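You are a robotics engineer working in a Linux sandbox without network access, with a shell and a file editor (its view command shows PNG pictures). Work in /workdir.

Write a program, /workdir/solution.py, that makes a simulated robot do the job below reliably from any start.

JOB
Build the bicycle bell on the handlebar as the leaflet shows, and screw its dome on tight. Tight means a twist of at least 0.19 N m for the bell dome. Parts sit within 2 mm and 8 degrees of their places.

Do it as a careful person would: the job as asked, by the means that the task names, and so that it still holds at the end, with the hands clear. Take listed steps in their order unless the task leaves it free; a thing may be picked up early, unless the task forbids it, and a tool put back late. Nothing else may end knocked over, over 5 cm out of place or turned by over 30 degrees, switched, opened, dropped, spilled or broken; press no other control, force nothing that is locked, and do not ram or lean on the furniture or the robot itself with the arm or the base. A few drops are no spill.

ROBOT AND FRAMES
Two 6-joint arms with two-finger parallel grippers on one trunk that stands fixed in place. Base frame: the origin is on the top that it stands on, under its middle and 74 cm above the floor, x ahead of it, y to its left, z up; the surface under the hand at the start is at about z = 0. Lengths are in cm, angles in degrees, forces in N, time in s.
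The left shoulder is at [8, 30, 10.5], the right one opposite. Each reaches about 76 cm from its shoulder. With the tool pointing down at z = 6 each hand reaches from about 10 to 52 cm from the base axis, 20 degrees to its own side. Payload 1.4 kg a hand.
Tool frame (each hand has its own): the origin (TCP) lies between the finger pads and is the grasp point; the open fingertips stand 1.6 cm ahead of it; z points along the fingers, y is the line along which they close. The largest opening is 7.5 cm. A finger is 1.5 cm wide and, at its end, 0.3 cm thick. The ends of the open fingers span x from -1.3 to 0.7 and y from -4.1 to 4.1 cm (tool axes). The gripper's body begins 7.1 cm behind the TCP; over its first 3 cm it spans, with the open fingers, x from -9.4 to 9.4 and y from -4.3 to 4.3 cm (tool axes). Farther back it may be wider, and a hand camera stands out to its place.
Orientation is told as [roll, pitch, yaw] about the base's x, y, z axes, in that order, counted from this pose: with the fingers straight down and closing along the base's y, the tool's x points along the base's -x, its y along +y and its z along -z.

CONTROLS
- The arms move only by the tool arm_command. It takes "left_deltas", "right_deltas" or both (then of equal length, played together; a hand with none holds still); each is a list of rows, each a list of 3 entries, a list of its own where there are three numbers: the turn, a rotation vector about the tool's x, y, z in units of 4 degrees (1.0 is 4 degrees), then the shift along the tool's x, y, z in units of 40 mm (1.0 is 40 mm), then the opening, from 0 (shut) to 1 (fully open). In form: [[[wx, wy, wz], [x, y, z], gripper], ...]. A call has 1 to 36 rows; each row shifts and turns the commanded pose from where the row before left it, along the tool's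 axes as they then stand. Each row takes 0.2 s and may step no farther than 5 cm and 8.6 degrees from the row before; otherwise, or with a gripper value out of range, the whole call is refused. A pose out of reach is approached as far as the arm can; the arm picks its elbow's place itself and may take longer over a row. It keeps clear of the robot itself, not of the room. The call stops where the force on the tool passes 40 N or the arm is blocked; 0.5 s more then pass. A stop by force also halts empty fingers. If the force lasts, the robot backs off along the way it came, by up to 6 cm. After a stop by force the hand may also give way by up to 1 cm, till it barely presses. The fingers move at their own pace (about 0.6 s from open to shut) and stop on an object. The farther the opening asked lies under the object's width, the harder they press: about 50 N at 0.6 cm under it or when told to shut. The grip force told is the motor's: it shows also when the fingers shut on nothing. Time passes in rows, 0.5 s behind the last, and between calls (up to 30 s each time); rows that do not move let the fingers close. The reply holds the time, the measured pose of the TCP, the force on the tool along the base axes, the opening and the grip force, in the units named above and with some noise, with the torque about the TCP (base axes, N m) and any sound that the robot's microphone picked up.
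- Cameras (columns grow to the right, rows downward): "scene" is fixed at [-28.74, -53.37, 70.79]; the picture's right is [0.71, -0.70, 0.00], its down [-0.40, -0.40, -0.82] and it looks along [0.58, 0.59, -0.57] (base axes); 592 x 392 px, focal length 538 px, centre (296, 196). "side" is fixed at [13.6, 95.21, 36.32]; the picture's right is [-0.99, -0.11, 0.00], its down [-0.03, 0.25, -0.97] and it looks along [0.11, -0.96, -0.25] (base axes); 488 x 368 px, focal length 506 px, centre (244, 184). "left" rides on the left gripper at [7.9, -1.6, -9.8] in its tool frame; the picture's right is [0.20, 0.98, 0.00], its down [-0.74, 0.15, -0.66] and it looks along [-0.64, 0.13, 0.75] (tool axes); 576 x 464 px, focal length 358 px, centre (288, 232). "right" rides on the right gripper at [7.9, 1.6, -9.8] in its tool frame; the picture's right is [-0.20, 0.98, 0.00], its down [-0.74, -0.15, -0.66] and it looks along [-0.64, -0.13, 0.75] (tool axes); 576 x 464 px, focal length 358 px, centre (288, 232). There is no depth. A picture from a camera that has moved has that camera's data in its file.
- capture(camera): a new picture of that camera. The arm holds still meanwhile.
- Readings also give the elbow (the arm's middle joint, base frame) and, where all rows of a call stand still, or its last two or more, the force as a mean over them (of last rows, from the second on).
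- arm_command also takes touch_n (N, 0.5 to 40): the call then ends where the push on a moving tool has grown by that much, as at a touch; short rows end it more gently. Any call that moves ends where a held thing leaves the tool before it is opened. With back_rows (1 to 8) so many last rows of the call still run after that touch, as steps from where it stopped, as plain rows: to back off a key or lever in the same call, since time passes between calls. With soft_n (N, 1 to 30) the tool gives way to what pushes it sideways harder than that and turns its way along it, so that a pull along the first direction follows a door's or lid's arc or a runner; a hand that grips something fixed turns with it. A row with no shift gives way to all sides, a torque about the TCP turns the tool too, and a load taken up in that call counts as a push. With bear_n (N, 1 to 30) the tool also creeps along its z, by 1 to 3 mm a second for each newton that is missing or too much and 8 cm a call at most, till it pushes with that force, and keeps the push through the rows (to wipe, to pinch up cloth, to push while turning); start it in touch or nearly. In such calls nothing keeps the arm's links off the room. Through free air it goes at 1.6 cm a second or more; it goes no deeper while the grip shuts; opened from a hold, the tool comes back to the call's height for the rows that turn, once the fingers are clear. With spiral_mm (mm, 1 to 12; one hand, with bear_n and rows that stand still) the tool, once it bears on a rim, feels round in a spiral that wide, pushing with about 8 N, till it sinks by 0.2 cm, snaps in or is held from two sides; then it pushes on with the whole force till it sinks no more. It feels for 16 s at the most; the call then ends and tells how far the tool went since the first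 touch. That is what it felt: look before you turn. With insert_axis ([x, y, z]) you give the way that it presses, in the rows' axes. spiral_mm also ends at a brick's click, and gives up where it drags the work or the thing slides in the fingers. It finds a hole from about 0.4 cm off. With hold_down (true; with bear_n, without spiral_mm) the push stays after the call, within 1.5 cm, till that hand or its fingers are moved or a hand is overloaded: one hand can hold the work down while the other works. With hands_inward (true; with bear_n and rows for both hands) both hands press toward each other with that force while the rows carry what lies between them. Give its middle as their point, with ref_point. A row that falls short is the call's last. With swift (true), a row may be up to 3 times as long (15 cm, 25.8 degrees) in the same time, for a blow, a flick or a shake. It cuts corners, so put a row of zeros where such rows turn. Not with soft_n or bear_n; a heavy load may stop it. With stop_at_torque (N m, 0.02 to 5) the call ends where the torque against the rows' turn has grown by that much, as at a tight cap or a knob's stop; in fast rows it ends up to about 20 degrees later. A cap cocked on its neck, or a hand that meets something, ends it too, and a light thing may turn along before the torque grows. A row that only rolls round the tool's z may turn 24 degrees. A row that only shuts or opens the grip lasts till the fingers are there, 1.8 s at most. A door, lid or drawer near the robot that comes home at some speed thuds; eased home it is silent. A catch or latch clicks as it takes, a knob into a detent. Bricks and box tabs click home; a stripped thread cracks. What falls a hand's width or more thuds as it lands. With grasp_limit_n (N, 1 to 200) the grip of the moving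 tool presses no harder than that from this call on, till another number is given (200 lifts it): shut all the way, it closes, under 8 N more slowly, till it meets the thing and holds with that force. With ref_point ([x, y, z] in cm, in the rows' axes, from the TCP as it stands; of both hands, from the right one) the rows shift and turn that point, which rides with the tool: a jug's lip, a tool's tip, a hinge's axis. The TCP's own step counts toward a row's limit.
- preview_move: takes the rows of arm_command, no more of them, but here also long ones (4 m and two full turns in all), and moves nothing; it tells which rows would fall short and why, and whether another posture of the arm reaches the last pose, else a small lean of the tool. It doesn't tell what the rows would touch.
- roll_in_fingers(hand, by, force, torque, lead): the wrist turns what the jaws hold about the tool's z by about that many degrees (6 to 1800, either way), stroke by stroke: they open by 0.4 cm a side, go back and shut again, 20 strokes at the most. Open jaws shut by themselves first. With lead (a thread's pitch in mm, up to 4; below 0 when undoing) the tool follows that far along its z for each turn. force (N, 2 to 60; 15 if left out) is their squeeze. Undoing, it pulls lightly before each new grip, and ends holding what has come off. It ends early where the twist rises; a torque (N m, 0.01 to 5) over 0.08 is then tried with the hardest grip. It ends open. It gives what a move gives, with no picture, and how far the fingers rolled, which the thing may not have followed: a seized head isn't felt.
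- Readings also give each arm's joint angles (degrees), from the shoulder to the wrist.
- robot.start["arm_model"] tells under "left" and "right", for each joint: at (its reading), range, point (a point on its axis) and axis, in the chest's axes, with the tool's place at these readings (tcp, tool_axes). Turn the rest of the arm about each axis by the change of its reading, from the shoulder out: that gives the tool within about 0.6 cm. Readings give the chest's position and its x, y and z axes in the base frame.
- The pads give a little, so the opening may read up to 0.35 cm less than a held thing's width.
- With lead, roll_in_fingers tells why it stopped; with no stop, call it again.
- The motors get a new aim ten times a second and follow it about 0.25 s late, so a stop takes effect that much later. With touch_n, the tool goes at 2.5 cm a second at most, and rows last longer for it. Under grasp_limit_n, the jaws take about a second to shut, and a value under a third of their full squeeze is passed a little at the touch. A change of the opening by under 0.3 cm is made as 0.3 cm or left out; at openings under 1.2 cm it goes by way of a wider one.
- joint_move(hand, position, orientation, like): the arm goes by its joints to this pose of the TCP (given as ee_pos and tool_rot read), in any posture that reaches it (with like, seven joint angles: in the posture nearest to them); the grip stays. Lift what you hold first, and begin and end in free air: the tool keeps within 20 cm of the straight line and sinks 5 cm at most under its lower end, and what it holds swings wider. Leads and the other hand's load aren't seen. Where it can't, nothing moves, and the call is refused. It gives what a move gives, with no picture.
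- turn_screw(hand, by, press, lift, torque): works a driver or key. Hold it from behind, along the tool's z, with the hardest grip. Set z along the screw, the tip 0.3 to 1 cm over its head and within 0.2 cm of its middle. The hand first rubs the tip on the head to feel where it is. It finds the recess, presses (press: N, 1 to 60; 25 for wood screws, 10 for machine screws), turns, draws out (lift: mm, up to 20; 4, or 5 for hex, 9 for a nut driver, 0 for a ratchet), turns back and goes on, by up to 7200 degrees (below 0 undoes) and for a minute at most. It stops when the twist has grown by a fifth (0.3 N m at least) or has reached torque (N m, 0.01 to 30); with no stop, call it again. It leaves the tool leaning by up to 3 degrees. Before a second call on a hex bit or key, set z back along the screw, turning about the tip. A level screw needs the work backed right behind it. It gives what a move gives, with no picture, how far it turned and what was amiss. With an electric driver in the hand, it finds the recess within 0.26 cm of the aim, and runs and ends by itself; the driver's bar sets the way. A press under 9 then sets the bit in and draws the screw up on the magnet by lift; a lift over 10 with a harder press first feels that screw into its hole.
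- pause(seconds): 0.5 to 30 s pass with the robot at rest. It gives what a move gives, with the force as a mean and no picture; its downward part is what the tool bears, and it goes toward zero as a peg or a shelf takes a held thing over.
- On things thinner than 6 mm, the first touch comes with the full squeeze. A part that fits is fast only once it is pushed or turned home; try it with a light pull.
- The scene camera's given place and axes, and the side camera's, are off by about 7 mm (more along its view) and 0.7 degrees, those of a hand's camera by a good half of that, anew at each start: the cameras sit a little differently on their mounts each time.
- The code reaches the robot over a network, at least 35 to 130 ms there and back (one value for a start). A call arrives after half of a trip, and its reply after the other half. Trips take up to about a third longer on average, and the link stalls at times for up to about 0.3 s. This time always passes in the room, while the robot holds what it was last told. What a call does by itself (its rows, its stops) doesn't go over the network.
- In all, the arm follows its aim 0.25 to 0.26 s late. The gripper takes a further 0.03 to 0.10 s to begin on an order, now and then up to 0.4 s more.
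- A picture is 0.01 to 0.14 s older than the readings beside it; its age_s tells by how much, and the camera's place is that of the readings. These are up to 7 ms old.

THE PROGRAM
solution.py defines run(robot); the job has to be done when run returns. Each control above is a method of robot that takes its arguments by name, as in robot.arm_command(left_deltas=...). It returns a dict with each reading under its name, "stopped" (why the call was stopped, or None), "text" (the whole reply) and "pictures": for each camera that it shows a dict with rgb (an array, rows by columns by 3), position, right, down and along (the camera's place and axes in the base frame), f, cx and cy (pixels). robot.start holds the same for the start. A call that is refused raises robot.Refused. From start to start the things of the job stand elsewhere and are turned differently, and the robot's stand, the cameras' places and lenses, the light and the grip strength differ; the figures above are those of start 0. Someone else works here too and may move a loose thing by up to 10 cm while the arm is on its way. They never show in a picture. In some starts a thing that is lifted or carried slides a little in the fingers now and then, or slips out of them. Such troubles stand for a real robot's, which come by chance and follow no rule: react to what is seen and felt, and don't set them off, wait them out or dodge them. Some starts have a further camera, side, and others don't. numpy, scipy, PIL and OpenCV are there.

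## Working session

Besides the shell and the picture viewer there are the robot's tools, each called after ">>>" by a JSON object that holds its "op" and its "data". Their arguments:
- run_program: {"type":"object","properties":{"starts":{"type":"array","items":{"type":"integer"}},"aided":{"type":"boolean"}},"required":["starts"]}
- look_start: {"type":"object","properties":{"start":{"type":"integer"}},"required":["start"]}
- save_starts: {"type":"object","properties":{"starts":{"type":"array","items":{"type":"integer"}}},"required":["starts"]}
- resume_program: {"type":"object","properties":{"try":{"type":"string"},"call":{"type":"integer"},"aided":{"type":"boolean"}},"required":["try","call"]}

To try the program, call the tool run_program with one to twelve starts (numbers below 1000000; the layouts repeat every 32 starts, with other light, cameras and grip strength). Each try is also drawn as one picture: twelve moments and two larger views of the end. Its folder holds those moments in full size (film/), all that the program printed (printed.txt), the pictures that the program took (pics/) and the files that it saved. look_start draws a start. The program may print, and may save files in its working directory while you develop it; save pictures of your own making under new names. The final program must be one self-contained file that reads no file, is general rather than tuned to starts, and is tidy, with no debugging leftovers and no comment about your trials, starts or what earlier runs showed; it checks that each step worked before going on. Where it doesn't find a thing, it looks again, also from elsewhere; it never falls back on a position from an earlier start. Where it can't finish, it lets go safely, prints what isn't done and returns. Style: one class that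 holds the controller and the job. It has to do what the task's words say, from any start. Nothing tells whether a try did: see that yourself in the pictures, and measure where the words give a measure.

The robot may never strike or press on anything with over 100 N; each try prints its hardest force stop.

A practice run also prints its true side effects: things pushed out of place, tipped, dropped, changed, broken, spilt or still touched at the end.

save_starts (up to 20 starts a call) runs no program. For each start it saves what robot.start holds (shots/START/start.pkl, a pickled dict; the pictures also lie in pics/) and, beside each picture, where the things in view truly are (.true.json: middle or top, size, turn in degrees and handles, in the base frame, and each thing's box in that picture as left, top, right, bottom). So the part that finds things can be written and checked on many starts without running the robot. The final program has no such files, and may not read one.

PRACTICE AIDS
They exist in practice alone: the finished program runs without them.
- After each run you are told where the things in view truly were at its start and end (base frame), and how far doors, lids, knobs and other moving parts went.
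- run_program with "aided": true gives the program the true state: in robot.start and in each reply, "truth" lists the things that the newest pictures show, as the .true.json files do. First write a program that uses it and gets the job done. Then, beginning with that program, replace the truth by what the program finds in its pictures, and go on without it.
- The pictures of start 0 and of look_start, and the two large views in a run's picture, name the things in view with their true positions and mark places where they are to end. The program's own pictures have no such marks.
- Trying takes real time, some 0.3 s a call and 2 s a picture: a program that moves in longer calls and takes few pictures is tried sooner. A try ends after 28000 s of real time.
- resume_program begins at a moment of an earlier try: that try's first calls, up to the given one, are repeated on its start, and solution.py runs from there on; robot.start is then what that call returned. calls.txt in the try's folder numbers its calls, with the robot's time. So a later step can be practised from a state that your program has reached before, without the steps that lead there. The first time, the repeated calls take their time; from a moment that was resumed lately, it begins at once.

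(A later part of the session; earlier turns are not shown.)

```bash
cd /workdir/dev; cat p1_geometry.py p2_shapes.py
```

```text
"""Builds the bicycle bell: lever, gear, bridge and striker go on their pins, then the dome is screwed on.

Lengths are in cm, angles in degrees, poses are 4x4 matrices in the base frame unless told otherwise.
Things are found and measured by fitting the edges of simple solid models to the hand cameras' pictures.
"""
from itertools import product
from types import SimpleNamespace as NS

import cv2
import numpy as np
from numpy.linalg import inv, norm
from scipy.optimize import least_squares
from scipy.spatial.transform import Rotation

# ---------------------------------------------------------------------------------------------- poses

X, Y, Z = np.eye(3)


def unit(v):
    return v / np.maximum(norm(v, axis=-1, keepdims=True), 1e-12)


def pose(turn=(0, 0, 0), shift=(0, 0, 0)):
    """The pose with this rotation vector and shift; both may be stacked."""
    turn, shift = np.broadcast_arrays(np.array(turn, float), np.array(shift, float))
    T = np.zeros(turn.shape[:-1] + (4, 4))
    T[..., :3, :3] = Rotation.from_rotvec(turn.reshape(-1, 3), degrees=True).as_matrix().reshape(turn.shape + (3,))
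    T[..., :3, 3] = shift
    T[..., 3, 3] = 1
    return T


def twist(T):
    """The rotation vector and the shift of a pose, as six numbers."""
    turn = Rotation.from_matrix(T[..., :3, :3].reshape(-1, 3, 3)).as_rotvec(degrees=True)
    return np.concatenate([turn.reshape(T.shape[:-2] + (3,)), T[..., :3, 3]], -1)


def nudged(T, step):
    """T turned about its own origin and shifted, both along the outer axes."""
    out = pose(step[..., :3]) @ T
    out[..., :3, 3] = T[..., :3, 3] + step[..., 3:]
    return out


def gap(goal, T):
    """The step that nudges T to the goal."""
    return np.concatenate([twist(goal @ inv(T))[..., :3], goal[..., :3, 3] - T[..., :3, 3]], -1)


def shifted(T, shift):
    return pose(shift=shift) @ T


def carry(T, points):
    points = np.asarray(points, float)
    moved = points @ np.swapaxes(T[..., :3, :3], -1, -2)
    return moved + (T[..., None, :3, 3] if points.ndim > 1 else T[..., :3, 3])


def angle(a, b):
    return np.degrees(np.arccos(np.clip((unit(a) * unit(b)).sum(-1), -1, 1)))


def heading(v):
    return np.degrees(np.arctan2(v[..., 1], v[..., 0]))


def wrap(degrees):
    return (degrees + 180) % 360 - 180


# --------------------------------------------------------------------------------------------- shapes

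def arc(radius, start=0, end=360, count=20, at=(0, 0)):
    a = np.radians(np.linspace(start, end, count, endpoint=end - start < 360))
    return np.c_[np.cos(a), np.sin(a)] * radius + at


def oblong(x, y, corner=0., at=(0, 0)):
    """A rectangle of these half sizes with rounded corners."""
    return np.concatenate([arc(max(corner, 1e-3), 90 * i, 90 * i + 90, 5 if corner > .2 else 2,
                               (sx * (x - corner + 1e-3), sy * (y - corner + 1e-3)))
                           for i, (sx, sy) in enumerate([(1, 1), (-1, 1), (-1, -1), (1, -1)])]) + at


def loft(layers, paint, T=np.eye(4), kind='solid', trust=1., step=.07):
    """A body through outlines at rising heights, with points strewn along its edges.

    A 'solid' is convex, hides what is behind it and is in the way; a 'hole', a 'trim' and a 'mirror' only show edges.
    """
    V = carry(T, [np.c_[outline, np.full(len(outline), z)] for outline, z in layers])
    W = np.roll(V, -1, 1)
    sides = unit(np.cross(W[1:] - V[:-1], V[1:] - W[:-1])) * (-1 if kind == 'hole' else 1)
    caps = np.array([-T[:3, 2], T[:3, 2]])
    faces = np.concatenate([np.broadcast_to(caps[0], V[:1].shape), sides, np.broadcast_to(caps[1], V[:1].shape)])

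    def flat(*arrays):
        return np.concatenate([a.reshape(-1, 3) for a in arrays])

    starts, spans = flat(V, V[:-1]), flat(W - V, V[1:] - V[:-1])
    counts = np.ceil(norm(spans, axis=1) / step - .1).astype(int)
    edge = np.repeat(np.arange(len(counts)), counts)
    share = np.concatenate([(np.arange(n) + .5) / n for n in counts if n])
    normals = flat(sides, caps)
    return NS(kind=kind, corners=flat(V), normals=normals, offsets=(normals * flat(V[:-1], V[[0, -1], 0])).sum(1),
              points=starts[edge] + spans[edge] * share[:, None], runs=spans[edge] / counts[edge, None],
              face_a=flat(faces[:-1], np.roll(sides, 1, 1))[edge], face_b=flat(faces[1:], sides)[edge],
              paint=np.full(len(edge), PAINTS.index(paint)), trust=np.full(len(edge), trust),
              hole=np.full(len(edge), kind == 'hole'), mirror=np.full(len(edge), kind == 'mirror'))


def prism(outline, low, high, paint, **options):
    return loft([(outline, low), (outline, high)], paint, **options)


def lathe(profile, paint, at=(0, 0), **options):
    return loft([(arc(r, count=36 if profile[0][0] > .9 else 16, at=at), z) for r, z in profile], paint, **options)


def disc(radius, low, high, paint, at=(0, 0), **options):
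    return lathe([(radius, low), (radius, high)], paint, at, **options)


def bore(radius, low, high, at=(0, 0)):
    return disc(radius, low, high, 'plain', at, kind='hole')


def shape(*bodies):
    whole = NS(solids=[b for b in bodies if b.kind == 'solid'])
    for key in ('corners', 'points', 'runs', 'face_a', 'face_b', 'paint', 'trust', 'hole', 'mirror'):
        setattr(whole, key, np.concatenate([getattr(b, key) for b in bodies]))
    whole.crease = (whole.face_a * whole.face_b).sum(1) < .6
    return whole


PAINTS = ['plain', 'red', 'blue', 'brass', 'wood', 'ivory', 'bright']

TABLE_TO_FLOOR = 7.3  # height of the bell base's floor over the table
LEVER_PIN, GEAR_PIN, PIN_TOP, POST_TOP = np.array([-1.905, -.405]), np.array([0, 1.36]), 1.23, 2.7
PIN_LINE = heading(GEAR_PIN - LEVER_PIN)
STANDS = {'gear': (4, 3, 1.6), 'bridge': (3.5, 2.8, 2.)}  # where these parts are served, from the board's middle
BOARD_TOP = 1.2
DOME_RADIUS = 2.88
LEAFLET_LEAN = 28


def bell_shape():
    """The bell's base on its handlebar and bracket; the origin is the middle of its floor, y points to the bracket."""
    bracket, along_bar = pose(shift=[0, 8.55, 0]), pose([-90, 0, 0], [0, 0, -2.23])
    rim = np.r_[arc(2.81, -134, 166, 40), arc(2.69, 166, -134, 40)]
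    return shape(
        disc(2.81, -.1, 0, 'plain', trust=.5), prism(rim, 0, .33, 'plain', kind='trim', step=.15),
        *[lathe([(.18, 0), (.18, PIN_TOP - .07), (.11, PIN_TOP)], 'brass', at, trust=2.)
          for at in (LEVER_PIN, GEAR_PIN)],
        disc(.36, 0, .4, 'plain'), lathe([(.23, .4), (.23, POST_TOP - .08), (.15, POST_TOP)], 'plain', trust=2.),
        prism(oblong(3, 5), -TABLE_TO_FLOOR, -6.47, 'blue', T=bracket, trust=.3, step=.25),
        prism(oblong(1.74, 1.83), -6.47, -.64, 'blue', T=bracket, trust=.3, step=.25),
        *[disc(.42, -6.47, -6.45, 'plain', (x, y), T=bracket, kind='trim', step=.2)
          for x, y in product((-2.33, 2.33), (-4.13, 4.13))],
        *[disc(.35, -.64, -.62, 'plain', (x, 0), T=bracket, kind='trim', step=.2) for x in (-1.2, 1.2)],
        disc(1.11, -4, 12.47, 'plain', T=along_bar, trust=.5, step=.25),
        disc(1.55, -15.5, -4, 'plain', T=along_bar, trust=.05, step=.5))


def lever_shape():
    """The origin is the bottom of the hub's hole, x points to the thumb pad."""
    bend = pose([0, 0, -4])
    pad = [(oblong(.294 - cut, .838 - cut, .12 - cut, (2.617, 0)), z)
           for cut, z in ((.08, .03), (0, .11), (0, 1.28), (.08, 1.36))]
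    return shape(prism(np.array([(-2.13, -.505), (0, -.456), (0, .456), (-2.13, .505)]), 0, .2, 'red'),
                 prism(oblong(1.2, .35, at=(1.2, 0)), 0, .2, 'red', T=bend), loft(pad, 'red', T=bend),
                 disc(.446, 0, .77, 'red'), bore(.209, 0, .77))


def striker_shape():
    weights = [body for x in (-1.52, 1.52) for body in (disc(.625, 1.23, 1.35, 'brass', (x, 0), trust=2.),
                                                        disc(.29, 1.35, 1.44, 'plain', (x, 0)))]
    return shape(prism(oblong(1.985, .58, .58), .96, 1.16, 'plain'), disc(.39, 0, .96, 'plain'),
                 bore(.255, 0, 1.16), *weights)


def dome_shape():
    def profile(count):
        return [(DOME_RADIUS, 0), *(arc(1, 0, 81, count) ** .74 * [DOME_RADIUS, 1.7] + [0, .87])]

    return shape(lathe(profile(4), 'plain', trust=0., step=1), lathe(profile(22), 'plain', kind='mirror', step=.25),
                 disc(.47, 2.53, 2.62, 'plain', trust=2.))


def board_shape():
    stands = [disc(.55, BOARD_TOP, 1.6, 'plain', at, trust=0., step=1) for at in product((-3.7, 3.7), (-2.9, 2.9))]
    return shape(prism(oblong(7.5, 6.2), 0, BOARD_TOP, 'wood', step=.3), *stands)


def leaflet_shape():
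    """Drawn a little too large; the origin is the middle of its front foot, x points away from the reader."""
    top = oblong(1.5, 23.5, at=(26.5 * np.tan(np.radians(LEAFLET_LEAN)), 0))
    return shape(loft([(oblong(11, 23.5, at=(9.65, 0)), 0), (top, 27.5)], 'bright', step=9))


FINGER = np.array([(-7.1, -9.4, 2.4), (-5.8, -6.9, 2.2), (-4.2, -5.41, 1.77), (-2.9, -4.43, 1.3), (-1.6, -3.39, .81),
                   (-.6, -2.55, .56), (.2, -1.87, .48), (1, -1.09, .37), (1.6, -.44, .29)])  # z, far edge, thickness


def finger_shape(opening):
    """Both fingers and the palm in the tool frame."""
    bodies = [prism(oblong(4.5, 5, at=(-4.1, 0)), -10, -7.1, 'plain', trust=0., step=9)]
    for side in (1, -1):
        layers = []
        for z, far, thick in FINGER:
            near, pad = .564 + .013 * (1.6 - z), opening / 2 - .012 + .047 * (1.6 - z)
            outline = np.array([(far, pad), (near, pad), (near, pad + thick), (far, pad + min(thick, .45))])
            layers.append(((outline * [1, side])[::side], z))
        for pair in zip(layers, layers[1:]):
            body = loft(pair, 'plain', step=.12)
            body.trust *= (np.abs(unit(body.runs)[:, 2]) > .3) & (pair[0][1] > -4.5) | (body.points[:, 2] > 1.59)
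            bodies.append(body)
    return shape(*bodies)


SHAPES = {
    'bell': bell_shape(), 'board': board_shape(), 'leaflet': leaflet_shape(), 'lever': lever_shape(),
    'gear': shape(disc(.93, .5, .8, 'ivory'), disc(.39, 0, .5, 'plain', trust=.3), bore(.206, 0, .8)),
    'bridge': shape(prism(oblong(1.76, .46, .46), 0, .42, 'blue'), *[bore(.22, 0, .42, (x, 0)) for x in (-1.3, 1.3)]),
    'striker': striker_shape(), 'dome': dome_shape(),
}

# How a thing is spotted: the paint and the area of its patch, how far from the patch its anchor may be,
# the yaws that look different, the ways it may lie (roll and pitch), and how well its edges have to match.
UPRIGHT = (0, 0)
LOOKS = {
    'bell': NS(paint='blue', area=(12, 200), anchor=(0, 8.55, -4.3), span=3, yaws=360, rests=[UPRIGHT], match=.25),
    'board': NS(paint='wood', area=(50, 400), anchor=(0, 0, 1.2), span=4, yaws=180, rests=[UPRIGHT], match=.6),
    'lever': NS(paint='red', area=(1, 12), anchor=(.6, 0, .4), span=1, yaws=360,
                rests=[UPRIGHT, (90, -6), (-90, -2), (180, -12)], match=.5),
    'gear': NS(paint='ivory', area=(.6, 5), anchor=(0, 0, .7), span=.5, yaws=1,
               rests=[UPRIGHT, (180, 0)], match=.5),
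    'bridge': NS(paint='blue', area=(.8, 7), anchor=(0, 0, .3), span=.7, yaws=180,
                 rests=[UPRIGHT, (90, 0)], match=.6),
    'striker': NS(paint='brass', area=(.02, 3), anchor=(1.52, 0, 1.3), span=.8, yaws=360,
                  rests=[UPRIGHT, (79, 0), (180, 0)], match=.45),
    'dome': NS(paint='ivory', area=(2, 40), anchor=(0, 0, 2), span=1.6, yaws=1, rests=[UPRIGHT], match=.3),
}


def lying(name, rest, floor=0.):
    """A thing's pose when it lies in this way on a floor of this height."""
    T = pose(Y * rest[1]) @ pose(X * rest[0])
    return shifted(T, Z * (floor - carry(T, SHAPES[name].corners)[:, 2].min()))



def in_hand(body):
    """A shape as it looks between the fingers, which shade its ivory and fill its mirror."""
    paint = np.where(body.paint == PAINTS.index('ivory'), 0, body.paint)
    return NS(**{**vars(body), 'paint': paint, 'mirror': np.zeros_like(body.mirror)})
```

```bash
cd /workdir/dev; cat p3_vision.py p4_arm.py
```

```text
# --------------------------------------------------------------------------------------------- vision

HORIZON_DIP = .1  # how far under the level a mirror shows the far edge of the table


def ramp(value, low, high):
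    return np.clip((value - low) / (high - low), 0, 1)


def picture(shot, T=None):
    """A picture made ready for fitting: its tone, how much each pixel looks like each paint, and its camera."""
    rgb = shot['rgb'].astype(np.float32)
    r, g, b = np.moveaxis(cv2.GaussianBlur(rgb, (0, 0), .8), 2, 0)
    light = (r + g + b) / 3 + 10
    warm = ramp((r - b) / light, .14, .3)
    red = ramp((r - np.maximum(g, b)) / light, .4, .75)
    yellow = (np.minimum(r, g) - b) / light
    brass = ramp(cv2.morphologyEx(yellow.clip(np.median(yellow)), cv2.MORPH_TOPHAT, np.ones((27, 27))), .08, .24)
    tints = [0 * r, red, ramp((b - np.maximum(r, g)) / light, .2, .42), brass,
             warm * (1 - red), (1 - warm) * ramp(np.minimum(r, b), 70, 120), ramp(np.minimum(r, b), 70, 120)]
    if T is None:
        T = pose(shift=shot['position'])
        T[:3, :3] = Rotation.from_matrix(np.transpose([shot['right'], shot['down'], shot['along']])).as_matrix()
    return NS(tone=cv2.GaussianBlur(np.sqrt(rgb + 4), (0, 0), .6), tints=np.array(tints), T=T, f=shot['f'],
              glare=ramp(light, 190, 230), centre=np.array([shot['cx'], shot['cy']]) - .5,
              size=np.array(rgb.shape[1::-1]), screens=[])


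def project(pic, points):
    seen = carry(inv(pic.T), points)
    return seen[..., :2] / np.maximum(seen[..., 2:], 1e-3) * pic.f + pic.centre


def framed(pic, pixels, border=3):
    return ((pixels > border) & (pixels < pic.size - 1 - border)).all(-1)


def cast(pic, pixel, height):
    """Where the ray through a pixel comes down to this height."""
    ray = pic.T[:3, :3] @ np.r_[(pixel - pic.centre) / pic.f, 1]
    return pic.T[:3, 3] + ray * (height - pic.T[2, 3]) / min(ray[2], -1e-3)


def hidden(placed, eye, points, slack):
    """Which points lie behind or inside the placed shapes, these grown by the slack."""
    out = np.zeros(len(points), bool)
    for body, T in placed:
        back = inv(T)
        start, ends = carry(back, eye), carry(back, points)
        for solid in body.solids:
            a = solid.normals @ start - solid.offsets - slack
            b = ends @ solid.normals.T - solid.offsets - slack
            near = ~((a > 0) & (b > 0)).any(1)
            b = b[near]
            cross = a / np.where(a == b, 1e-9, a - b)
            out[near] |= np.where(a > 0, cross, 0).max(1) < np.where(b > 0, cross, 1).min(1)
    return out


def uncovered(pic):
    """Which pixels show something else than the camera's own hand."""
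    pixels = np.mgrid[2:pic.size[1]:4, 2:pic.size[0]:4][::-1]
    far = carry(pic.T, 20 * np.c_[(pixels.reshape(2, -1).T - pic.centre) / pic.f, np.ones(pixels[0].size)])
    free = ~hidden(pic.screens, pic.T[:3, 3], far, .15).reshape(pixels.shape[1:])
    return cv2.resize(free.astype(np.uint8), tuple(pic.size), interpolation=cv2.INTER_NEAREST)


def edges(body, T, pic, screens=(), stride=1):
    """The edge points of a shape that the picture should show, with their pixels and outward directions."""
    eye = carry(inv(T), pic.T[:3, 3])
    rays, faces = unit(eye - body.points), np.array([body.face_a, body.face_b])
    facing = (faces * rays).sum(2)
    front, skyward = facing > 0, 2 * facing * (faces @ T[2, :3]) > rays @ T[2, :3] - HORIZON_DIP
    outline = (front[0] != front[1]) & ~body.hole
    horizon = (skyward[0] != skyward[1]) & body.mirror & front.all(0)
    k = np.flatnonzero((outline | horizon | body.crease & front.any(0)) & (body.trust > 0))[::stride]
    k = k[~hidden([(body, np.eye(4))], eye, body.points[k], -.012)]
    points = carry(T, body.points[k])
    pixels = project(pic, points)
    run = project(pic, carry(T, body.points[k] + body.runs[k])) - pixels
    normals = unit(run[:, ::-1] * [1, -1])
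    outward = project(pic, carry(T, body.points[k] + .01 * (body.face_a[k] + body.face_b[k]))) - pixels
    normals *= np.where((normals * outward).sum(1, keepdims=True) < 0, -1, 1)
    weight = np.minimum(norm(run, axis=1), 6) * body.trust[k] * np.where(outline | horizon | body.hole, 1, .4)[k]
    paint = np.where(horizon, PAINTS.index('ivory'), body.paint * outline)[k]
    shown = framed(pic, pixels) & ~hidden([*pic.screens, *screens], pic.T[:3, 3], points, .06)
    return NS(points=points[shown], pixels=pixels[shown], normals=normals[shown], weight=weight[shown],
              paint=paint[shown], share=weight[shown].sum() / max(weight.sum(), 1e-9))


def tint_at(pic, paint, pixels, glare=0.):
    """How much these pixels look like a paint; glare, which may hide any paint, counts for this much."""
    column, row = np.moveaxis(np.clip(np.rint(pixels).astype(int), 0, pic.size - 1), -1, 0)
    return np.maximum(pic.tints[paint, row, column], glare * pic.glare[row, column])


def tone_at(pic, pixels):
    return cv2.remap(pic.tone, pixels.astype(np.float32), None, cv2.INTER_LINEAR, borderMode=cv2.BORDER_REPLICATE)


def probe(pic, edge, reach):
    """How far outward of each edge point the likeliest edge of the picture lies, and how clear it is."""
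    steps = np.arange(-reach - .5, reach + .51, .25)
    line = edge.pixels[:, None] + steps[:, None] * edge.normals[:, None]
    aside = edge.normals[:, None, ::-1] * [.7, -.7]
    profile = (tone_at(pic, line - aside) + tone_at(pic, line) + tone_at(pic, line + aside)) / 3
    slope, steps, line = norm(profile[:, 4:] - profile[:, :-4], axis=2), steps[2:-2], line[:, 2:-2]
    peak = np.pad((slope[:, 1:-1] >= slope[:, 2:]) & (slope[:, 1:-1] > slope[:, :-2]), ((0, 0), (1, 1)))
    across, paint = 2 * edge.normals[:, None], edge.paint[:, None]
    parting = tint_at(pic, paint, line - across, .4) - tint_at(pic, paint, line + across)
    fitting = np.where(paint > 0, .25 + ramp(parting, 0, .5), 1)
    merit = peak * np.minimum(slope, 2) * fitting * np.exp(-.5 * (steps / (.7 * reach)) ** 2)
    i, j = np.arange(len(merit)), merit.argmax(1).clip(2, len(steps) - 3)
    before, top, after = slope[i, j - 2], slope[i, j], slope[i, j + 2]
    between = np.clip(.25 * (before - after) / np.minimum(before - 2 * top + after, -1e-6), -.25, .25)
    return steps[j] + between, np.minimum(top, 1) ** 2 * np.minimum(fitting[i, j], 1) * (merit.max(1) > .05)


def fit(body, T, pic, spread, reaches=(4, 3, 2, 1.5), screens=(), expected=None, axes=np.eye(3)):
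    """The pose near T whose edges lie on the picture's.

    spread tells how far it may be turned and shifted from the expected pose, along the given axes.
    """
    expected, axes = T if expected is None else expected, np.kron(np.eye(2), axes)
    stiffness = axes / np.square(spread) @ axes.T
    for reach in reaches:
        edge = edges(body, T, pic, screens)
        if len(edge.points) < 12:
            return NS(T=T, match=0., share=0., sureness=0 * stiffness)
        miss, clear = probe(pic, edge, reach)
        weight = edge.weight * clear / (1 + (miss / (.1 * reach ** 2 + .3)) ** 2) / max(reach, 2)
        seen = carry(inv(pic.T), edge.points)
        by_shift = (np.c_[edge.normals, -(edge.normals * seen[:, :2]).sum(1) / seen[:, 2]]
                    * pic.f / seen[:, 2:]) @ pic.T[:3, :3].T
        J = np.c_[np.radians(np.cross(edge.points - T[:3, 3], by_shift)), by_shift]
        sureness = J.T @ (J * weight[:, None])
        step = np.linalg.solve(sureness + stiffness, J.T @ (weight * miss) + stiffness @ gap(expected, T))
        T = nudged(T, step)
    found = np.average(clear * np.exp(-(miss - J @ step) ** 2), weights=edge.weight)
    painted = (edge.paint > 0) * edge.weight
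    inside = (tint_at(pic, edge.paint, edge.pixels - 2 * edge.normals, .7) @ painted + 1) / (painted.sum() + 1)
    return NS(T=T, match=found * np.sqrt(inside), share=edge.share, sureness=sureness)


def slide(body, T, pic, span, screens=(), width=2.5):
    """Slides a shape level across the picture, up to span pixels, to where its edges fall best."""
    edge = edges(body, T, pic, screens, stride=2 + len(body.points) // 1500)
    if len(edge.points) < 8:
        return 0., T
    count = int(np.ceil(span / width))
    shifts = np.mgrid[-count:count + 1, -count:count + 1].reshape(2, -1).T * width
    inner, outer = (edge.pixels + shifts[:, None] + side * width * edge.normals for side in (-1, 1))
    contrast = np.minimum(norm(tone_at(pic, inner) - tone_at(pic, outer), axis=2) / 3, 1)
    parting = tint_at(pic, edge.paint, inner) - tint_at(pic, edge.paint, outer)
    scores = np.average(contrast + parting, axis=1, weights=edge.weight) * np.sqrt(edge.share)
    middle = edge.points.mean(0)
    return scores.max(), shifted(T, cast(pic, project(pic, middle) + shifts[scores.argmax()], middle[2]) - middle)


WIDE, NARROW = (9, 7, 6, 5, 4, 3, 2, 1.5), (4, 3, 2, 1.5, 1.5)


def blobs(pic, name):
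    """The patches that may belong to a thing, largest first."""
    look = LOOKS[name]
    mask = (pic.tints[PAINTS.index(look.paint)] > .5) * uncovered(pic)
    _, _, stats, middles = cv2.connectedComponentsWithStats(mask)
    found = []
    for count, pixel in zip(stats[1:, 4], middles[1:]):
        spot = cast(pic, pixel, 1.2)
        scale = pic.f / norm(spot - pic.T[:3, 3])
        if look.area[0] < count / scale ** 2 < look.area[1] and scale > 7 and norm(spot) < 70:
            found.append(NS(pixel=pixel, spot=spot, scale=scale, area=count / scale ** 2))
    return sorted(found, key=lambda blob: -blob.area)


def search(name, pic, blob, rest, floor, spread, screens=()):
    """Tries a thing at a patch in every yaw, lying in this way on a floor of this height."""
    body, look = SHAPES[name], LOOKS[name]
    poses = pose(np.outer(range(0, look.yaws if rest == UPRIGHT else 360, 12), Z)) @ lying(name, rest, floor)
    spot, large = cast(pic, blob.pixel, carry(poses[0], look.anchor)[2]), look.span > 2
    tries = sorted((slide(body, shifted(T, spot - carry(T, look.anchor)), pic, look.span * blob.scale, screens,
                          6 if large else 2) for T in poses), key=lambda tried: -tried[0])
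    reaches = (18, 13) + WIDE if large else WIDE[3:]
    return max((fit(body, T, pic, spread, reaches, screens) for _, T in tries[:3]), key=lambda found: found.match)


def measure(body, pic, expected, tight, loose, screens=(), axes=np.eye(3)):
    """The pose of a thing near the expected one: within the tight spread, unless the loose one fits clearly better."""
    starts = [(expected, NARROW), (expected, WIDE), (slide(body, expected, pic, 15, screens)[1], WIDE[2:])]
    near, free = (max((fit(body, T, pic, spread, reaches, screens, expected, axes) for T, reaches in starts),
                      key=lambda found: found.match) for spread in (tight, loose))
    near.note = free.note = np.r_[near.match, free.match, gap(free.T, near.T)]  # dbg
    return free if free.match > 1.05 * near.match + .05 else near


def camera_on_tool(pic):
    """Corrects the told place of a hand's camera by where its own fingers show in a picture."""
    view = NS(**vars(pic))
    view.T, view.screens = DOWN @ inv(pic.tool) @ pic.T, []
    starts = [slide(pic.fingers, shifted(DOWN, Z * depth), view, 24)[1] for depth in (-.4, 0, .4)]
    best = max((fit(pic.fingers, T, view, [.3, .3, .3, .5, .5, .5], WIDE) for T in starts), key=lambda f: f.match)
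    return inv(best.T) @ view.T, best.match


def find_leaflet(pics, bell):
    """The leaflet's pose behind the handlebar, from where its printed face and its bright foot stand out."""
    lean = np.array([np.sin(np.radians(LEAFLET_LEAN)), 0, np.cos(np.radians(LEAFLET_LEAN))])
    foot, rises = np.outer(np.linspace(-19, 19, 8), Y), np.outer(np.linspace(3, 27, 5), lean)
    face = np.r_[rises - 18 * Y, rises - 6 * Y, rises + 6 * Y, rises + 18 * Y]
    beside = np.r_[rises - 24 * Y, rises + 24 * Y]
    grid = np.mgrid[-30:31:2, 5:36, -20:51:2].reshape(3, -1).T
    poses = bell @ pose(np.outer(grid[:, 0], Z), np.c_[grid[:, 1:], np.full(len(grid), -TABLE_TO_FLOOR)])
    scores = np.zeros(len(poses))
    for pic in pics:
        bright, brush = pic.tints[PAINTS.index('bright')], np.ones((5, 5))
        lines = cv2.morphologyEx(pic.tone.mean(2), cv2.MORPH_BLACKHAT, brush) * cv2.dilate(bright, brush)
        printed, free = ramp(cv2.blur(lines, (31, 31)), .03, .12), uncovered(pic)
        for image, points, weight in ((bright, foot + 1.3 * lean, 2), (bright, foot - 1.5 * X, -2),
                                      (printed, face, 1), (printed, beside, -1)):
            pixels = project(pic, carry(poses, points))
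            column, row = np.moveaxis(np.clip(pixels, 0, pic.size - 1).astype(int), -1, 0)
            votes = (image - .4 * (weight > 0)) * free
            scores += weight * (votes[row, column] * framed(pic, pixels)).sum(1)
    return poses[scores.argmax()]


# ----------------------------------------------------------------------------------------------- arms

HANDS = ('left', 'right')
JOINTS = [0, 1, 3, 4, 5, 6]  # the readings list a third joint that this arm doesn't have
DOWN = pose([0, 180, 0])  # the tool pointing down, closing along y
TIP = 1.6  # from the TCP to the fingertips
WIDEST = 7.5


def read_tool(reading, hand):
    turn = Rotation.from_euler('xyz', reading[hand + '_tool_rot'], degrees=True).as_rotvec(degrees=True)
    return pose(turn, reading[hand + '_ee_pos']) @ DOWN


def arm_model(start, hand):
    told = start['arm_model'][hand]
    chest = pose(shift=start['chest position'])
    chest[:3, :3] = np.transpose(start['chest axes'])
    home = pose(Rotation.from_matrix(np.transpose(told['tool_axes'])).as_rotvec(degrees=True), told['tcp'])
    points, lens = carry(chest, np.array(told['point'])[JOINTS]), picture(start['pictures'][hand])
    return NS(at=np.array(told['at'])[JOINTS], limits=np.array(told['range'])[JOINTS], home=chest @ home,
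              points=points, axes=unit(np.array(told['axis'])[JOINTS] @ chest[:3, :3].T), foot=points[0] * [1, 1, 0],
              offsets=np.zeros(6), drift=np.eye(4), lens=lens,
              mount=inv(read_tool(start, hand)) @ lens.T, opening=WIDEST, held=None, parked=False)


def forward(arm, q):
    """The tool's pose at these joint angles, and how a degree of each joint nudges it."""
    T, axes, points = np.eye(4), [], []
    for i, (axis, point) in enumerate(zip(arm.axes, arm.points)):
        T = T @ pose(shift=point) @ pose(np.multiply.outer(q[..., i] - arm.at[i], axis)) @ pose(shift=-point)
        axes.append(T[..., :3, :3] @ axis)
        points.append(carry(T, point))
    T, axes = T @ arm.home, np.stack(axes, -1)
    levers = T[..., :3, 3:] - np.stack(points, -1)
    return T, np.concatenate([axes, np.radians(np.cross(axes, levers, axis=-2))], -2)


def inverse(arm, T):
    """Joint angles for these tool poses, elbow up, and how many degrees the tightest joint has to spare."""
    q = np.tile(arm.at, T.shape[:-2] + (1,))
    bearing = heading(carry(T, [-4.4, 0, -12]) - arm.foot)
    q[..., 0] = bearing * arm.axes[0, 2]
    q[..., 5] = wrap(heading(T[..., :3, 1]) - 90 - bearing) * np.sign(arm.axes[5, 2])
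    scale = np.array([.3, .3, .3, 1, 1, 1])
    for _ in range(12):
        reached, J = forward(arm, q)
        miss, J = gap(T, reached) * scale, J * scale[:, None]
        Jt = np.swapaxes(J, -1, -2)
        step = np.linalg.solve(Jt @ J + 1e-4 * np.eye(6), Jt @ miss[..., None])[..., 0]
        q = q + step / np.maximum(np.abs(step).max(-1, keepdims=True) / 30, 1)
    spare = np.minimum(q - arm.limits[:, 0], arm.limits[:, 1] - q).min(-1)
    return q, np.where(norm(miss, axis=-1) < .02, spare, -90)


def between(a, b, step, turn=7.):
    """Poses on the straight way from a to b, without a."""
    way = gap(b, a)
    count = int(np.ceil(max(norm(way[3:]) / step, norm(way[:3]) / turn, 1e-6)))
    return nudged(a, np.outer(np.arange(1, count + 1) / count, way))


def hull_points(opening):
    """Points on the skin of the hand with its camera, in the tool frame."""
    fingers = []
    for z in np.r_[TIP:-2:-.3, -2:-7.2:-.85]:
        far, thick = (np.interp(z, FINGER[:, 0], column) for column in FINGER[:, 1:].T)
        pad = opening / 2 + .047 * (TIP - z)
        for share in np.linspace(0, 1, 3 + int(-far / .4) if z > -2 else 4):
            x, back = far + share * (.57 - far), pad + thick * share + min(thick, .45) * (1 - share)
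            fingers += [(x, side * y, z) for side in (1, -1) for y in (pad, back)]
    body = [*product((-9.4, -6, -2.5, 1), (-4.6, 0, 4.6), (-7.1, -10)), *product((6.5, 9.4), (-3, 3), (-8.8, -12)),
            *[(x, y, z) for z in (-14, -19, -24) for x, y in arc(5, count=8, at=(-4.4, 0))]]
    return np.array(fingers + body)


def clearance(points, placed, enough=3., margin=0.):
    """How far each stack of points keeps from the placed shapes, beyond its margins; more than enough isn't told."""
    least = np.full(points.shape[:-1], float(enough))
    for body, T in placed:
        local = carry(inv(T), points)
        for solid in body.solids:
            near = ((local > solid.corners.min(0) - enough) & (local < solid.corners.max(0) + enough)).all(-1)
            least[near] = np.minimum(least[near], (local[near] @ solid.normals.T - solid.offsets).max(-1))
    return (least - margin).min(-1)


# ---------------------------------------------------------------------------------------------- parts

def grasps(name, *kinds):
    """The ways to hold a part: the tool's poses in its frame, the widths, and whether it can be seated so.

    Each kind tells the width, the point that is pinched, how far the fingertips pass it, and the yaws and tilts.
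    """
    found = []
    for kind, (width, point, depth, yaws, tilts) in enumerate(kinds):
        tools = np.array([pose(Z * yaw, point) @ pose(Y * tilt) @ DOWN @ pose(shift=[-.06, 0, depth - TIP])
                          for yaw, tilt in product(yaws, tilts)])
        free = clearance(carry(tools, hull_points(width + .3)), [(SHAPES[name], np.eye(4))]) > 0
        found += [(T, width, kind) for T in tools[free]]
    tools, widths, kind = map(np.array, zip(*found))
    apart = norm(gap(tools[:, None], tools)[..., :3], axis=-1)
    return NS(tools=tools, widths=widths, seats=kind == 0,
              swap=np.where((kind[:, None] == kind) & (apart < 17), (apart / 10) ** 2, np.inf))


STEEP, ROUND = range(-16, 17, 4), range(-180, 180, 4)
ANY_YAW, BOTH_WAYS = range(0, 360, 15), (0, 180)
TURNING = ('lever', 'striker')  # these spin on their pins, and have to point a certain way

# The parts in the leaflet's order: the seat on the bell, the height at which the part meets its pin,
# the yaws that make no difference, and the grasps.
PARTS = {
    'lever': NS(seat=pose(Z * (PIN_LINE + 180), [*LEVER_PIN, 0]), entry=PIN_TOP, alike=(0,), grasps=grasps(
        'lever', (.89, (0, 0, .62), .24, ANY_YAW, STEEP[::2]),
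        *[(.59, (2.61, y - .18, .85), .15, (86, 266), ROUND) for y in (-.6, 0, .6)])),
    'gear': NS(seat=pose(shift=[*GEAR_PIN, 0]), entry=PIN_TOP, alike=ANY_YAW, grasps=grasps(
        'gear', (1.86, (0, 0, .65), .35, (0,), STEEP), (1.86, (0, 0, .5), .15, (0,), ROUND))),
    'bridge': NS(seat=pose(Z * PIN_LINE, [*(LEVER_PIN + GEAR_PIN) / 2, .8]), entry=PIN_TOP, alike=BOTH_WAYS,
                 grasps=grasps('bridge', (3.52, (0, 0, .3), .2, (90,), STEEP), (3.52, (0, 0, .21), .15, (90,), ROUND))),
    'striker': NS(seat=pose(Z * 90, [0, 0, .4]), entry=POST_TOP, alike=BOTH_WAYS, grasps=grasps(
        'striker', (4.29, (0, 0, 1.29), .4, (90,), STEEP), (4.29, (0, 0, 1.25), .25, (90,), ROUND),
        (1.16, (0, 0, 1.06), .3, (0,), STEEP), (.78, (0, 0, .3), .1, (90,), ROUND))),
    'dome': NS(seat=pose(shift=[0, 0, .8]), entry=1.25, alike=ANY_YAW, grasps=grasps(
        'dome', (2 * DOME_RADIUS, (0, 0, .9), .5, (0,), (0,)), (2 * DOME_RADIUS, (0, 0, .9), .5, (0,), STEEP))),
}
```

```bash
cd /workdir/dev; sed -n 1,400p p5_job.py
```

```text
# ------------------------------------------------------------------------------------------------ job

import sys; sys.path.insert(0, '/workdir/dev'); np.set_printoptions(linewidth=200, suppress=True, precision=2)  # dbg
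HOVER = 3.5  # how high over a grasp or a seat the hand stops to look
PARKING = (17, -15, 14)  # the stance of an idle hand
OPEN_HAND = finger_shape(WIDEST)
STEP = .22  # the length of a step when feeling downward
PULL = np.array([1, 1, 1, .25, .25, 0])  # how far the command is led aside meanwhile, at the most
SLACK, RELEASE = 1., .45  # how much wider than a part the fingers open to take it and to leave it
ROUND_DOME = 2 * DOME_RADIUS + .75  # open no wider than this, the fingers pass between the dome and the thumb pad
TIGHT = .19  # N m; the twist is read with the wrist's friction in it, so it is taken to twice that


class Trouble(Exception):
    """A step didn't come off."""


class BellBuilder:
    """Moves the two arms, keeps track of where things are, and builds the bell."""

    def __init__(self, robot):
        self.robot = robot
        self.reading = robot.start
        self.arms = {hand: arm_model(robot.start, hand) for hand in HANDS}
        self.active = HANDS[0]
        self.places = {}
        self.seated = []
        self.sightings = []
        self.fixtures = shape(
            prism(oblong(150, 150), -5, 0, 'plain', step=50), disc(6.5, 0, 12, 'plain'), disc(3.5, 12, 90, 'plain'),
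            *[disc(6, 0, 35, 'plain', arm.foot[:2]) for arm in self.arms.values()])
        self.table = np.mgrid[0:60:3, -57:48:3, 1:2].reshape(3, -1).T
        self.unseen = np.ones(len(self.table))

    def say(self, *a): getattr(self.robot, 'say', print)(f'{self.reading["time_s"]:6.1f} #{getattr(self.robot, "n", 0)}', *[np.round(x, 2) if isinstance(x, (float, np.floating, np.ndarray)) else x for x in a])  # dbg
    # -- moving

    def joints(self, hand):
        return np.array(self.reading[hand + '_joint angles'])[JOINTS]

    def width(self, hand):
        return self.reading[hand + '_gripper_width']

    def correction(self, hand, q):
        """From where the tool is read to where it truly is, at these joint readings."""
        arm = self.arms[hand]
        return arm.drift @ forward(arm, q + arm.offsets)[0] @ inv(forward(arm, q)[0])

    def tool(self, hand):
        return self.correction(hand, self.joints(hand)) @ read_tool(self.reading, hand)

    def rows(self, hand, path):
        arm = self.arms[hand]
        aims = inv(self.correction(hand, inverse(arm, path)[0] - arm.offsets)) @ path
        steps = twist(inv(np.concatenate([[read_tool(self.reading, hand)], aims[:-1]])) @ aims) / 4
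        return [[step[:3].tolist(), step[3:].tolist(), arm.opening / WIDEST] for step in steps]

    def command(self, hand, rows, **options):
        self.active = hand
        self.reading = self.robot.arm_command(**{hand + '_deltas': rows}, **options)
        return self.reading['stopped']

    def stay(self, hand, count=1, **options):
        return self.command(hand, [[[0, 0, 0], [0, 0, 0], self.arms[hand].opening / WIDEST]] * count, **options)

    def follow(self, hand, path):
        self.arms[hand].parked = False
        for first in range(0, len(path), 36):
            if self.command(hand, self.rows(hand, path[first:first + 36])):
                raise Trouble(f'the {hand} arm was stopped: {self.reading["stopped"]}')

    def move(self, hand, goal, step=1.):
        self.follow(hand, between(self.tool(hand), goal, step))

    def settle(self, hand, goal, within=.05, tries=4):
        """Moves to a pose in free air, and makes up for what the soft joints leave."""
        for _ in range(tries):
            self.move(hand, goal, .6)
            miss = gap(goal, self.tool(hand))
            if norm(miss[3:5]) < within and abs(miss[5]) < 3 * within and norm(miss[:3]) < 1:
                break
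            if norm(self.reading[hand + '_force']) > 6:
                raise Trouble(f'the {hand} hand is caught on something')

    def lower(self, hand, goal, past=0.):
        """Comes down onto a pose, or so far past it, in small steps; the joints stick if they have to reverse.

        Where the hand bears on something first, it eases off, and True is returned.
        """
        pull, lag = np.zeros(6), 0
        log = []  # dbg
        while lag < 2:
            here = self.tool(hand)
            miss = gap(goal, here)
            if miss[5] > past - .05:
                self.say('lower free', miss)  # dbg
                return False
            step = np.clip(pull + miss / 2, -PULL, PULL) - pull
            pull, step[5] = pull + step, max(.6 * (miss[5] - past) - .04, -STEP)
            self.move(hand, nudged(here, step))
            sunk = (here - self.tool(hand))[2, 3]
            lag -= step[5] + sunk
            log.append((sunk, self.reading[hand + '_force'][2]))  # dbg
            if sunk < .06 and self.reading[hand + '_force'][2] > 3.5:
                break
        self.say('lower bears', gap(goal, self.tool(hand)), np.array(log)[-3:].T.ravel())  # dbg
        self.move(hand, shifted(self.tool(hand), Z * (lag - .1)))
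        return True

    def grip(self, hand, opening, **options):
        self.arms[hand].opening = min(opening, WIDEST)
        self.stay(hand, **options)

    def placed(self, *but):
        return [(SHAPES[name], T) for name, T in self.places.items() if name not in but]

    def obstacles(self, hand, *but):
        other = HANDS[hand == 'left']
        idle = shape(disc(9, 0, 40, 'plain', step=9)), pose(shift=carry(self.stance(other, *PARKING), [0, 0, TIP]))
        return [(self.fixtures, np.eye(4)), idle, *self.placed(*but)]

    def room(self, hand, tools, opening, *but, enough=3.):
        """How far a hand in these poses keeps from everything else, beyond a margin that grows from the fingertips."""
        points = hull_points(opening)
        margin = np.interp(TIP - points[:, 2], (0, 1, 3, 8), (0, .2, .25, .7))
        return clearance(carry(tools, points), self.obstacles(hand, *but), enough, margin)

    def raised(self, hand, T, height):
        """T lifted to this height, if lower, and leaning outward as far as the arm needs for that."""
        arm = self.arms[hand]
        outward = unit((T[:3, 3] - arm.foot) * [1, 1, 0])
        leans = np.outer(np.arange(0, 44, 4), np.cross(outward, Z))
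        poses = nudged(T, np.c_[leans, np.tile(Z * max(height - T[2, 3], 0), (len(leans), 1))])
        q, spare = inverse(arm, poses)
        best = np.minimum(spare, 2).argmax()
        return poses[best], q[best]

    def travel(self, hand, goal):
        """Goes to a pose in free air by the lowest way that keeps clear."""
        arm, routes = self.arms[hand], []
        arm.drift = np.eye(4)
        here = self.tool(hand)
        for height in (0, 6, 9, 13, 16, 20):
            (a, q_a), (b, q_b) = self.raised(hand, here, height), self.raised(hand, goal, height)
            way = forward(arm, np.linspace(q_a, q_b, 41))[0]
            size = np.abs(twist(inv(way[:-1]) @ way[1:]))
            count = int(40 * max(norm(size[:, :3], axis=1).max() / 7, norm(size[:, 3:], axis=1).max() / 3.5)) + 1
            way = forward(arm, np.linspace(q_a, q_b, count + 1)[1:])[0]
            path = np.concatenate([between(here, a, 1.5), way, between(b, goal, 1.5)])
            probes = np.concatenate([between(p, q, 1.) for p, q in zip([here, *path], path)])
            room = self.room(hand, probes, max(arm.opening, self.width(hand)))
            if arm.held:
                load = carry(probes @ arm.held.T, SHAPES[arm.held.name].points[::15])
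                room = np.minimum(room, clearance(load, self.obstacles(hand)))
            from_end = np.minimum(*(norm(probes[:, :3, 3] - T[:3, 3], axis=1) * .3 + end
                                    for T, end in ((here, room[0]), (goal, room[-1]))))
            routes.append((np.minimum(room - np.minimum(from_end - .2, 2), 0).min(), -height, path))
            if routes[-1][0] == 0:
                break
        if max(r[0] for r in routes) < -.5: self.say('tight route', np.array([r[0] for r in routes]))  # dbg
        self.follow(hand, max(routes, key=lambda route: route[:2])[2])

    def stance(self, hand, radius, bearing, height, lean=0, roll=0):
        """A tool pose told from the arm's foot; bearing and roll count toward the robot's middle."""
        foot = self.arms[hand].foot
        inward = -np.sign(foot[1])
        return (pose(Z * bearing * inward, foot) @ pose(-Y * lean, [radius, 0, height])
                @ pose(Z * roll * inward) @ DOWN)

    def park(self, hand):
        if not self.arms[hand].parked:
            self.travel(hand, self.stance(hand, *PARKING))
            self.arms[hand].parked = True

    def go(self, hand, goal):
        """Travels with one hand, the other being out of the way."""
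        self.park(HANDS[hand == 'left'])
        self.travel(hand, goal)

    # -- looking

    def look(self, hand):
        pic = picture(self.robot.capture(camera=hand)['pictures'][hand])
        pic.hand, pic.q, pic.read = hand, self.joints(hand), read_tool(self.reading, hand)
        pic.fingers = finger_shape(self.width(hand))
        return self.repose(pic)

    def repose(self, pic):
        """Brings the place of a picture's camera up to date with the calibration."""
        pic.tool = self.correction(pic.hand, pic.q) @ pic.read
        pic.T, pic.screens = pic.tool @ self.arms[pic.hand].mount, [(pic.fingers, pic.tool)]
        return pic

    def sight(self, name, pic):
        """Looks for the bell or the board in a picture, and keeps what it shows for the calibration."""
        for blob in blobs(pic, name)[:1]:
            found = search(name, pic, blob, UPRIGHT, 0, [3, 3, 10, 3, 3, 2])
            if found.match > LOOKS[name].match and found.share > .3:
                doubt = 9 * inv(found.sureness + .01 * np.eye(6)) + np.diag(np.square([.3, .3, .3, .12, .12, .12]))
                self.sightings.append(NS(name=name, hand=pic.hand, q=pic.q, merit=found.match * found.share,
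                                         T=inv(self.correction(pic.hand, pic.q)) @ found.T,
                                         weight=np.linalg.cholesky(inv(doubt)).T))

    def calibrate(self):
        """Finds the joints' zero errors under which the bell and the board show level, and the bell at one place."""
        def misses(unknown):
            self.arms['left'].offsets, self.arms['right'].offsets = unknown[:6], unknown[6:12]
            self.places['bell'] = pose(Z * unknown[12], [*unknown[13:], TABLE_TO_FLOOR])
            out = [unknown[:12]]
            for seen in self.sightings:
                T = self.correction(seen.hand, seen.q) @ seen.T
                if seen.name == 'board':
                    self.places['board'] = pose(Z * heading(T[:3, 0]), T[:3, 3] * [1, 1, 0])
                miss = seen.weight @ gap(self.places[seen.name], T)
                out.append(miss / (1 + miss @ miss / 16) ** .4)
            return np.concatenate(out)

        self.sightings.sort(key=lambda seen: seen.merit)
        bell = [seen.T for seen in self.sightings if seen.name == 'bell'][-1]
        guess = np.r_[np.zeros(12), heading(bell[:3, 0]), bell[:2, 3]]
        misses(least_squares(misses, guess, xtol=1e-3, ftol=1e-3).x)

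    def floor(self, name, spot):
        """The height of what a part at this spot would lie on."""
        if name in STANDS and 'board' in self.places:
            if norm(np.abs(carry(inv(self.places['board']), spot)[:2]) - STANDS[name][:2]) < 1.5:
                return STANDS[name][2]
        heights = np.arange(0, 2.2, .05)
        column = (spot * [1, 1, 0] + np.outer(heights, Z))[:, None]
        return heights[clearance(column, self.placed('leaflet', *PARTS)) < .02].max(initial=0)

    def grounded(self, name, T, way=Z):
        """T set level if it nearly is, and moved along this way till the part rests on what is under it."""
        if angle(T[:3, 2], Z) < 5:
            T = pose(Z * heading(T[:3, 0]), T[:3, 3])
        over = carry(T, SHAPES[name].corners)[:, 2].min() - self.floor(name, T[:3, 3])
        return shifted(T, -way * over / way[2])

    def spot(self, name, pic):
        """Looks for a loose part anywhere in a picture."""
        others, finds = self.placed(name, 'board'), []
        for blob in blobs(pic, name)[:6]:
            if not hidden([(self.fixtures, np.eye(4)), *others], pic.T[:3, 3], blob.spot[None] + Z * .3, .25)[0]:
                finds += [search(name, pic, blob, rest, self.floor(name, blob.spot), [4, 4, 15, 2, 2, .4], others)
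                          for rest in LOOKS[name].rests]
                best = max(finds, key=lambda found: found.match * np.sqrt(found.share))
                if best.match * np.sqrt(best.share) > LOOKS[name].match:
                    self.places[name] = self.grounded(name, best.T, best.T[:3, 3] - pic.T[:3, 3])
                    self.say('spotted', name, best.match, best.share, twist(best.T))  # dbg
                    return True

    def in_view(self, hand, tool):
        """How well the hand's camera would show each point of the table from this pose."""
        lens = self.arms[hand].lens
        lens.T = tool @ self.arms[hand].mount
        shown = framed(lens, project(lens, self.table), 30)
        shown[shown] = ~hidden([(OPEN_HAND, tool), *self.placed(*PARTS, 'board')], lens.T[:3, 3], self.table[shown], .8)
        return shown * np.minimum(26 / norm(self.table - lens.T[:3, 3], axis=1), 1) ** 3

    def find(self, names, doubt):
        """Looks about until these parts are spotted, first where the doubt about the table is greatest."""
        views = []
        for hand in HANDS:
            tools = np.array([self.stance(hand, radius, bearing, height, lean, roll)
                              for (radius, height, lean), bearing, roll in product(
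                                  ((19, 13, 0), (27, 12, 0), (35, 10, 0), (43, 11, 20), (50, 12, 35)),
                                  range(-45, 91, 15), (-80, 0, 80))])
            tools = tools[(inverse(self.arms[hand], tools)[1] > 3) & (self.room(hand, tools, WIDEST) > 2)]
            views += [NS(hand=hand, tool=tool, shows=self.in_view(hand, tool)) for tool in tools]
        for _ in range(30):
            if all(name in self.places for name in names):
                return
            views.sort(key=lambda view: view.shows @ doubt * (.6 if self.arms[view.hand].parked else 1))
            view = views.pop()
            self.arms[view.hand].opening = WIDEST
            self.go(view.hand, view.tool)
            pic, doubt = self.look(view.hand), doubt * (1 - .85 * view.shows)
            for name in names:
                if name not in self.places:
                    self.spot(name, pic)
        raise Trouble('not found: ' + ', '.join(name for name in names if name not in self.places))

    def survey(self):
        """Measures the cameras' and the joints' errors, and finds everything."""
        for hand in HANDS:
            self.move(hand, shifted(self.tool(hand), [-10, 0, 3]), 3)
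        pics, outlooks = [], []
        for hand, arm in self.arms.items():
            self.go(hand, self.stance(hand, 25, 0, 24, 55))
            outlooks.append(self.look(hand))
            arm.mount, match = camera_on_tool(outlooks[-1])
            for radius, bearing, roll in ((24, 30, 0), (26, 60, 0), (30, 55, -70), (30, 35, 70), (28, 40, 110)):
                self.go(hand, self.stance(hand, radius, bearing, 15, 0, roll))
                pics.append(self.look(hand))
                for name in ('bell', 'board'):
                    self.sight(name, pics[-1])
        if not any(seen.name == 'bell' for seen in self.sightings):
            raise Trouble('not found: the base of the bell')
        self.calibrate()
        self.places['leaflet'] = find_leaflet(
            [picture(self.robot.start['pictures']['scene']), *map(self.repose, outlooks + pics)], self.places['bell'])
        for pic in pics:
            self.unseen *= 1 - .85 * self.in_view(pic.hand, pic.tool)
            for name in PARTS:
                if name not in self.places:
                    self.spot(name, pic)
        self.find(PARTS, self.unseen)

    # -- planning

    def efforts(self, hand, name, poses, slacks):
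        """How awkward each grasp is on a part in each of these poses and like yaws, and the tool's poses for that."""
        part, arm = PARTS[name], self.arms[hand]
        tools = (poses[:, None] @ pose(np.outer(part.alike, Z)))[:, :, None] @ part.grasps.tools
        tilt, effort = angle(tools[..., :3, 2], -Z), np.full(tools.shape[:3], np.inf)
        for width in set(part.grasps.widths):
            k = (tilt < 50) & (part.grasps.widths == width) & (norm(tools[..., :3, 3] - arm.foot, axis=-1) < 60)
            if k.any():
                spare = np.minimum(inverse(arm, tools[k])[1], inverse(arm, shifted(tools[k], Z * HOVER))[1])
                k[k], spare = spare > 2, spare[spare > 2]
                room = np.min([self.room(hand, tools[k], width + slack, name, enough=1.2) for slack in slacks], 0)
                effort[k] = 2 / spare + (tilt[k] / 35) ** 2 + np.exp(np.minimum(-room / .1, 20))
        return effort, tools

    def rate(self, name, poses, *slacks):
        """The same for both hands, and for the best of the like yaws only."""
        effort, tools = map(np.array, zip(*(self.efforts(hand, name, np.array(poses), slacks) for hand in HANDS)))
        best = effort.argmin(2)[:, :, None]
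        return effort.min(2), np.take_along_axis(tools, best[..., None, None], 2)[:, :, 0]

    def free_spots(self, name):
        """Free spots on the table: two that both hands reach, and one for each."""
        spots = np.mgrid[10:44:1.5, -40:40:1.5, 0:1].reshape(3, -1).T
        columns = spots[:, None] + np.outer((.5, 2, 5), Z)
        free = np.minimum(clearance(columns, self.placed(name), 12), norm(spots, axis=1) - 8)
        strain = [np.maximum(np.abs(norm(spots - arm.foot, axis=1) - 32) - 7, 0) for arm in self.arms.values()]
        chosen = []
        for needed in ((1, 1), (1, 1), (1, 0), (0, 1)):
            merit = np.sqrt(free.clip(0)) - .15 * (needed @ np.array(strain)) - .005 * np.abs(spots[:, 1])
            chosen.append(spots[merit.argmax()])
            free = free * (norm(spots - chosen[-1], axis=1) > 4)
        return chosen

    def resting_place(self, hand):
        """A tool pose that lays the held part on a free spot, the way up that it is now."""
        held = self.arms[hand].held
        now = self.tool(hand) @ held.T
        lowest = now[2, 3] - carry(now, SHAPES[held.name].corners)[:, 2].min()
        tools = np.array([pose(Z * yaw, spot + Z * lowest) @ shifted(now, -now[:3, 3]) @ inv(held.T)
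                          for spot in self.free_spots(held.name) for yaw in range(0, 360, 30)])
        spare = inverse(self.arms[hand], shifted(tools, Z * HOVER))[1]
        return tools[(np.minimum(spare, 20) + 20 * self.room(hand, tools, held.width + RELEASE, enough=1)).argmax()]

    def plan(self, name):
        """The first leg of the easiest way to the seat; the part may be put down to be turned or to change hands."""
        part, here = PARTS[name], self.places[name]
        stops = [self.rate(name, [here], SLACK), self.rate(name, [self.places['bell'] @ part.seat], 0, RELEASE)]
        for detour in (False, True):
            if detour:
                rests = LOOKS[name].rests if here[2, 2] < .8 else [UPRIGHT]
                poses = [pose(Z * yaw, spot) @ lying(name, rest) for spot in self.free_spots(name) for rest in rests
                         for yaw in range(0, LOOKS[name].yaws if rest == UPRIGHT else 360, 30)]
                stops.append(self.rate(name, poses, SLACK))
            effort, tools = (np.concatenate(rated, 1) for rated in zip(*stops))
            swapped = effort[:, :, None] + part.grasps.swap
            putting = swapped.min(-1)
            putting[:, 1] = np.where(part.grasps.seats, effort[:, 1], np.inf)
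            to_go = np.where(np.arange(effort.shape[1]) == 1, 0, np.inf)
            for _ in range(3 * detour):
                to_go = np.minimum(to_go, 1 + (effort + (putting + to_go[:, None]).min(1, keepdims=True)).min((0, 2)))
            total = effort[:, :1] + putting + to_go[:, None]
            total[:, 0] = np.inf
            if total.min() < (100 if detour else 2.5):
                h, stop, g = np.unravel_index(total.argmin(), total.shape)
                self.say('plan', name, HANDS[h], 'stop', stop, 'total', total.min(), 'efforts', effort[h, 0, g], putting[h, stop, g], 'pick', twist(tools[h, 0, g] @ inv(DOWN)), 'put', twist(tools[h, stop, g] @ inv(DOWN)))  # dbg
                return NS(hand=HANDS[h], width=part.grasps.widths[g], grasp=part.grasps.tools[g], seats=stop == 1,
                          taking=inv(here) @ tools[h, 0, g],
                          seat=inv(self.places['bell']) @ tools[h, 1, g] @ inv(part.grasps.tools[g]),
                          goal=tools[h, stop, swapped[h, stop, g].argmin()])
        raise Trouble(f'no way to take hold of the {name}')

    # -- handling

    def correct(self, pic, seen, known):
        """Takes the difference between where a thing is seen and where it is for the hand's error in this posture."""
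        arm = self.arms[pic.hand]
        arm.drift = known @ inv(seen) @ arm.drift
        self.repose(pic)

    def anchor(self, name, pic, spread):
        """Corrects the hand's place by the bell or the board, if the picture shows enough of it."""
        held, known = self.arms[pic.hand].held, self.places[name]
        screens = self.placed('bell', 'board', 'leaflet') + ([(SHAPES[held.name], pic.tool @ held.T)] if held else [])
        found = max((fit(SHAPES[name], known, pic, spread, reaches, screens)
                     for reaches in (WIDE, (24, 18, 13) + WIDE)), key=lambda found: found.match)
        self.say('anchor', name, found.match, found.share, gap(found.T, known))  # dbg
        if found.match > LOOKS[name].match and found.share > .15:
            self.correct(pic, found.T, known)
```

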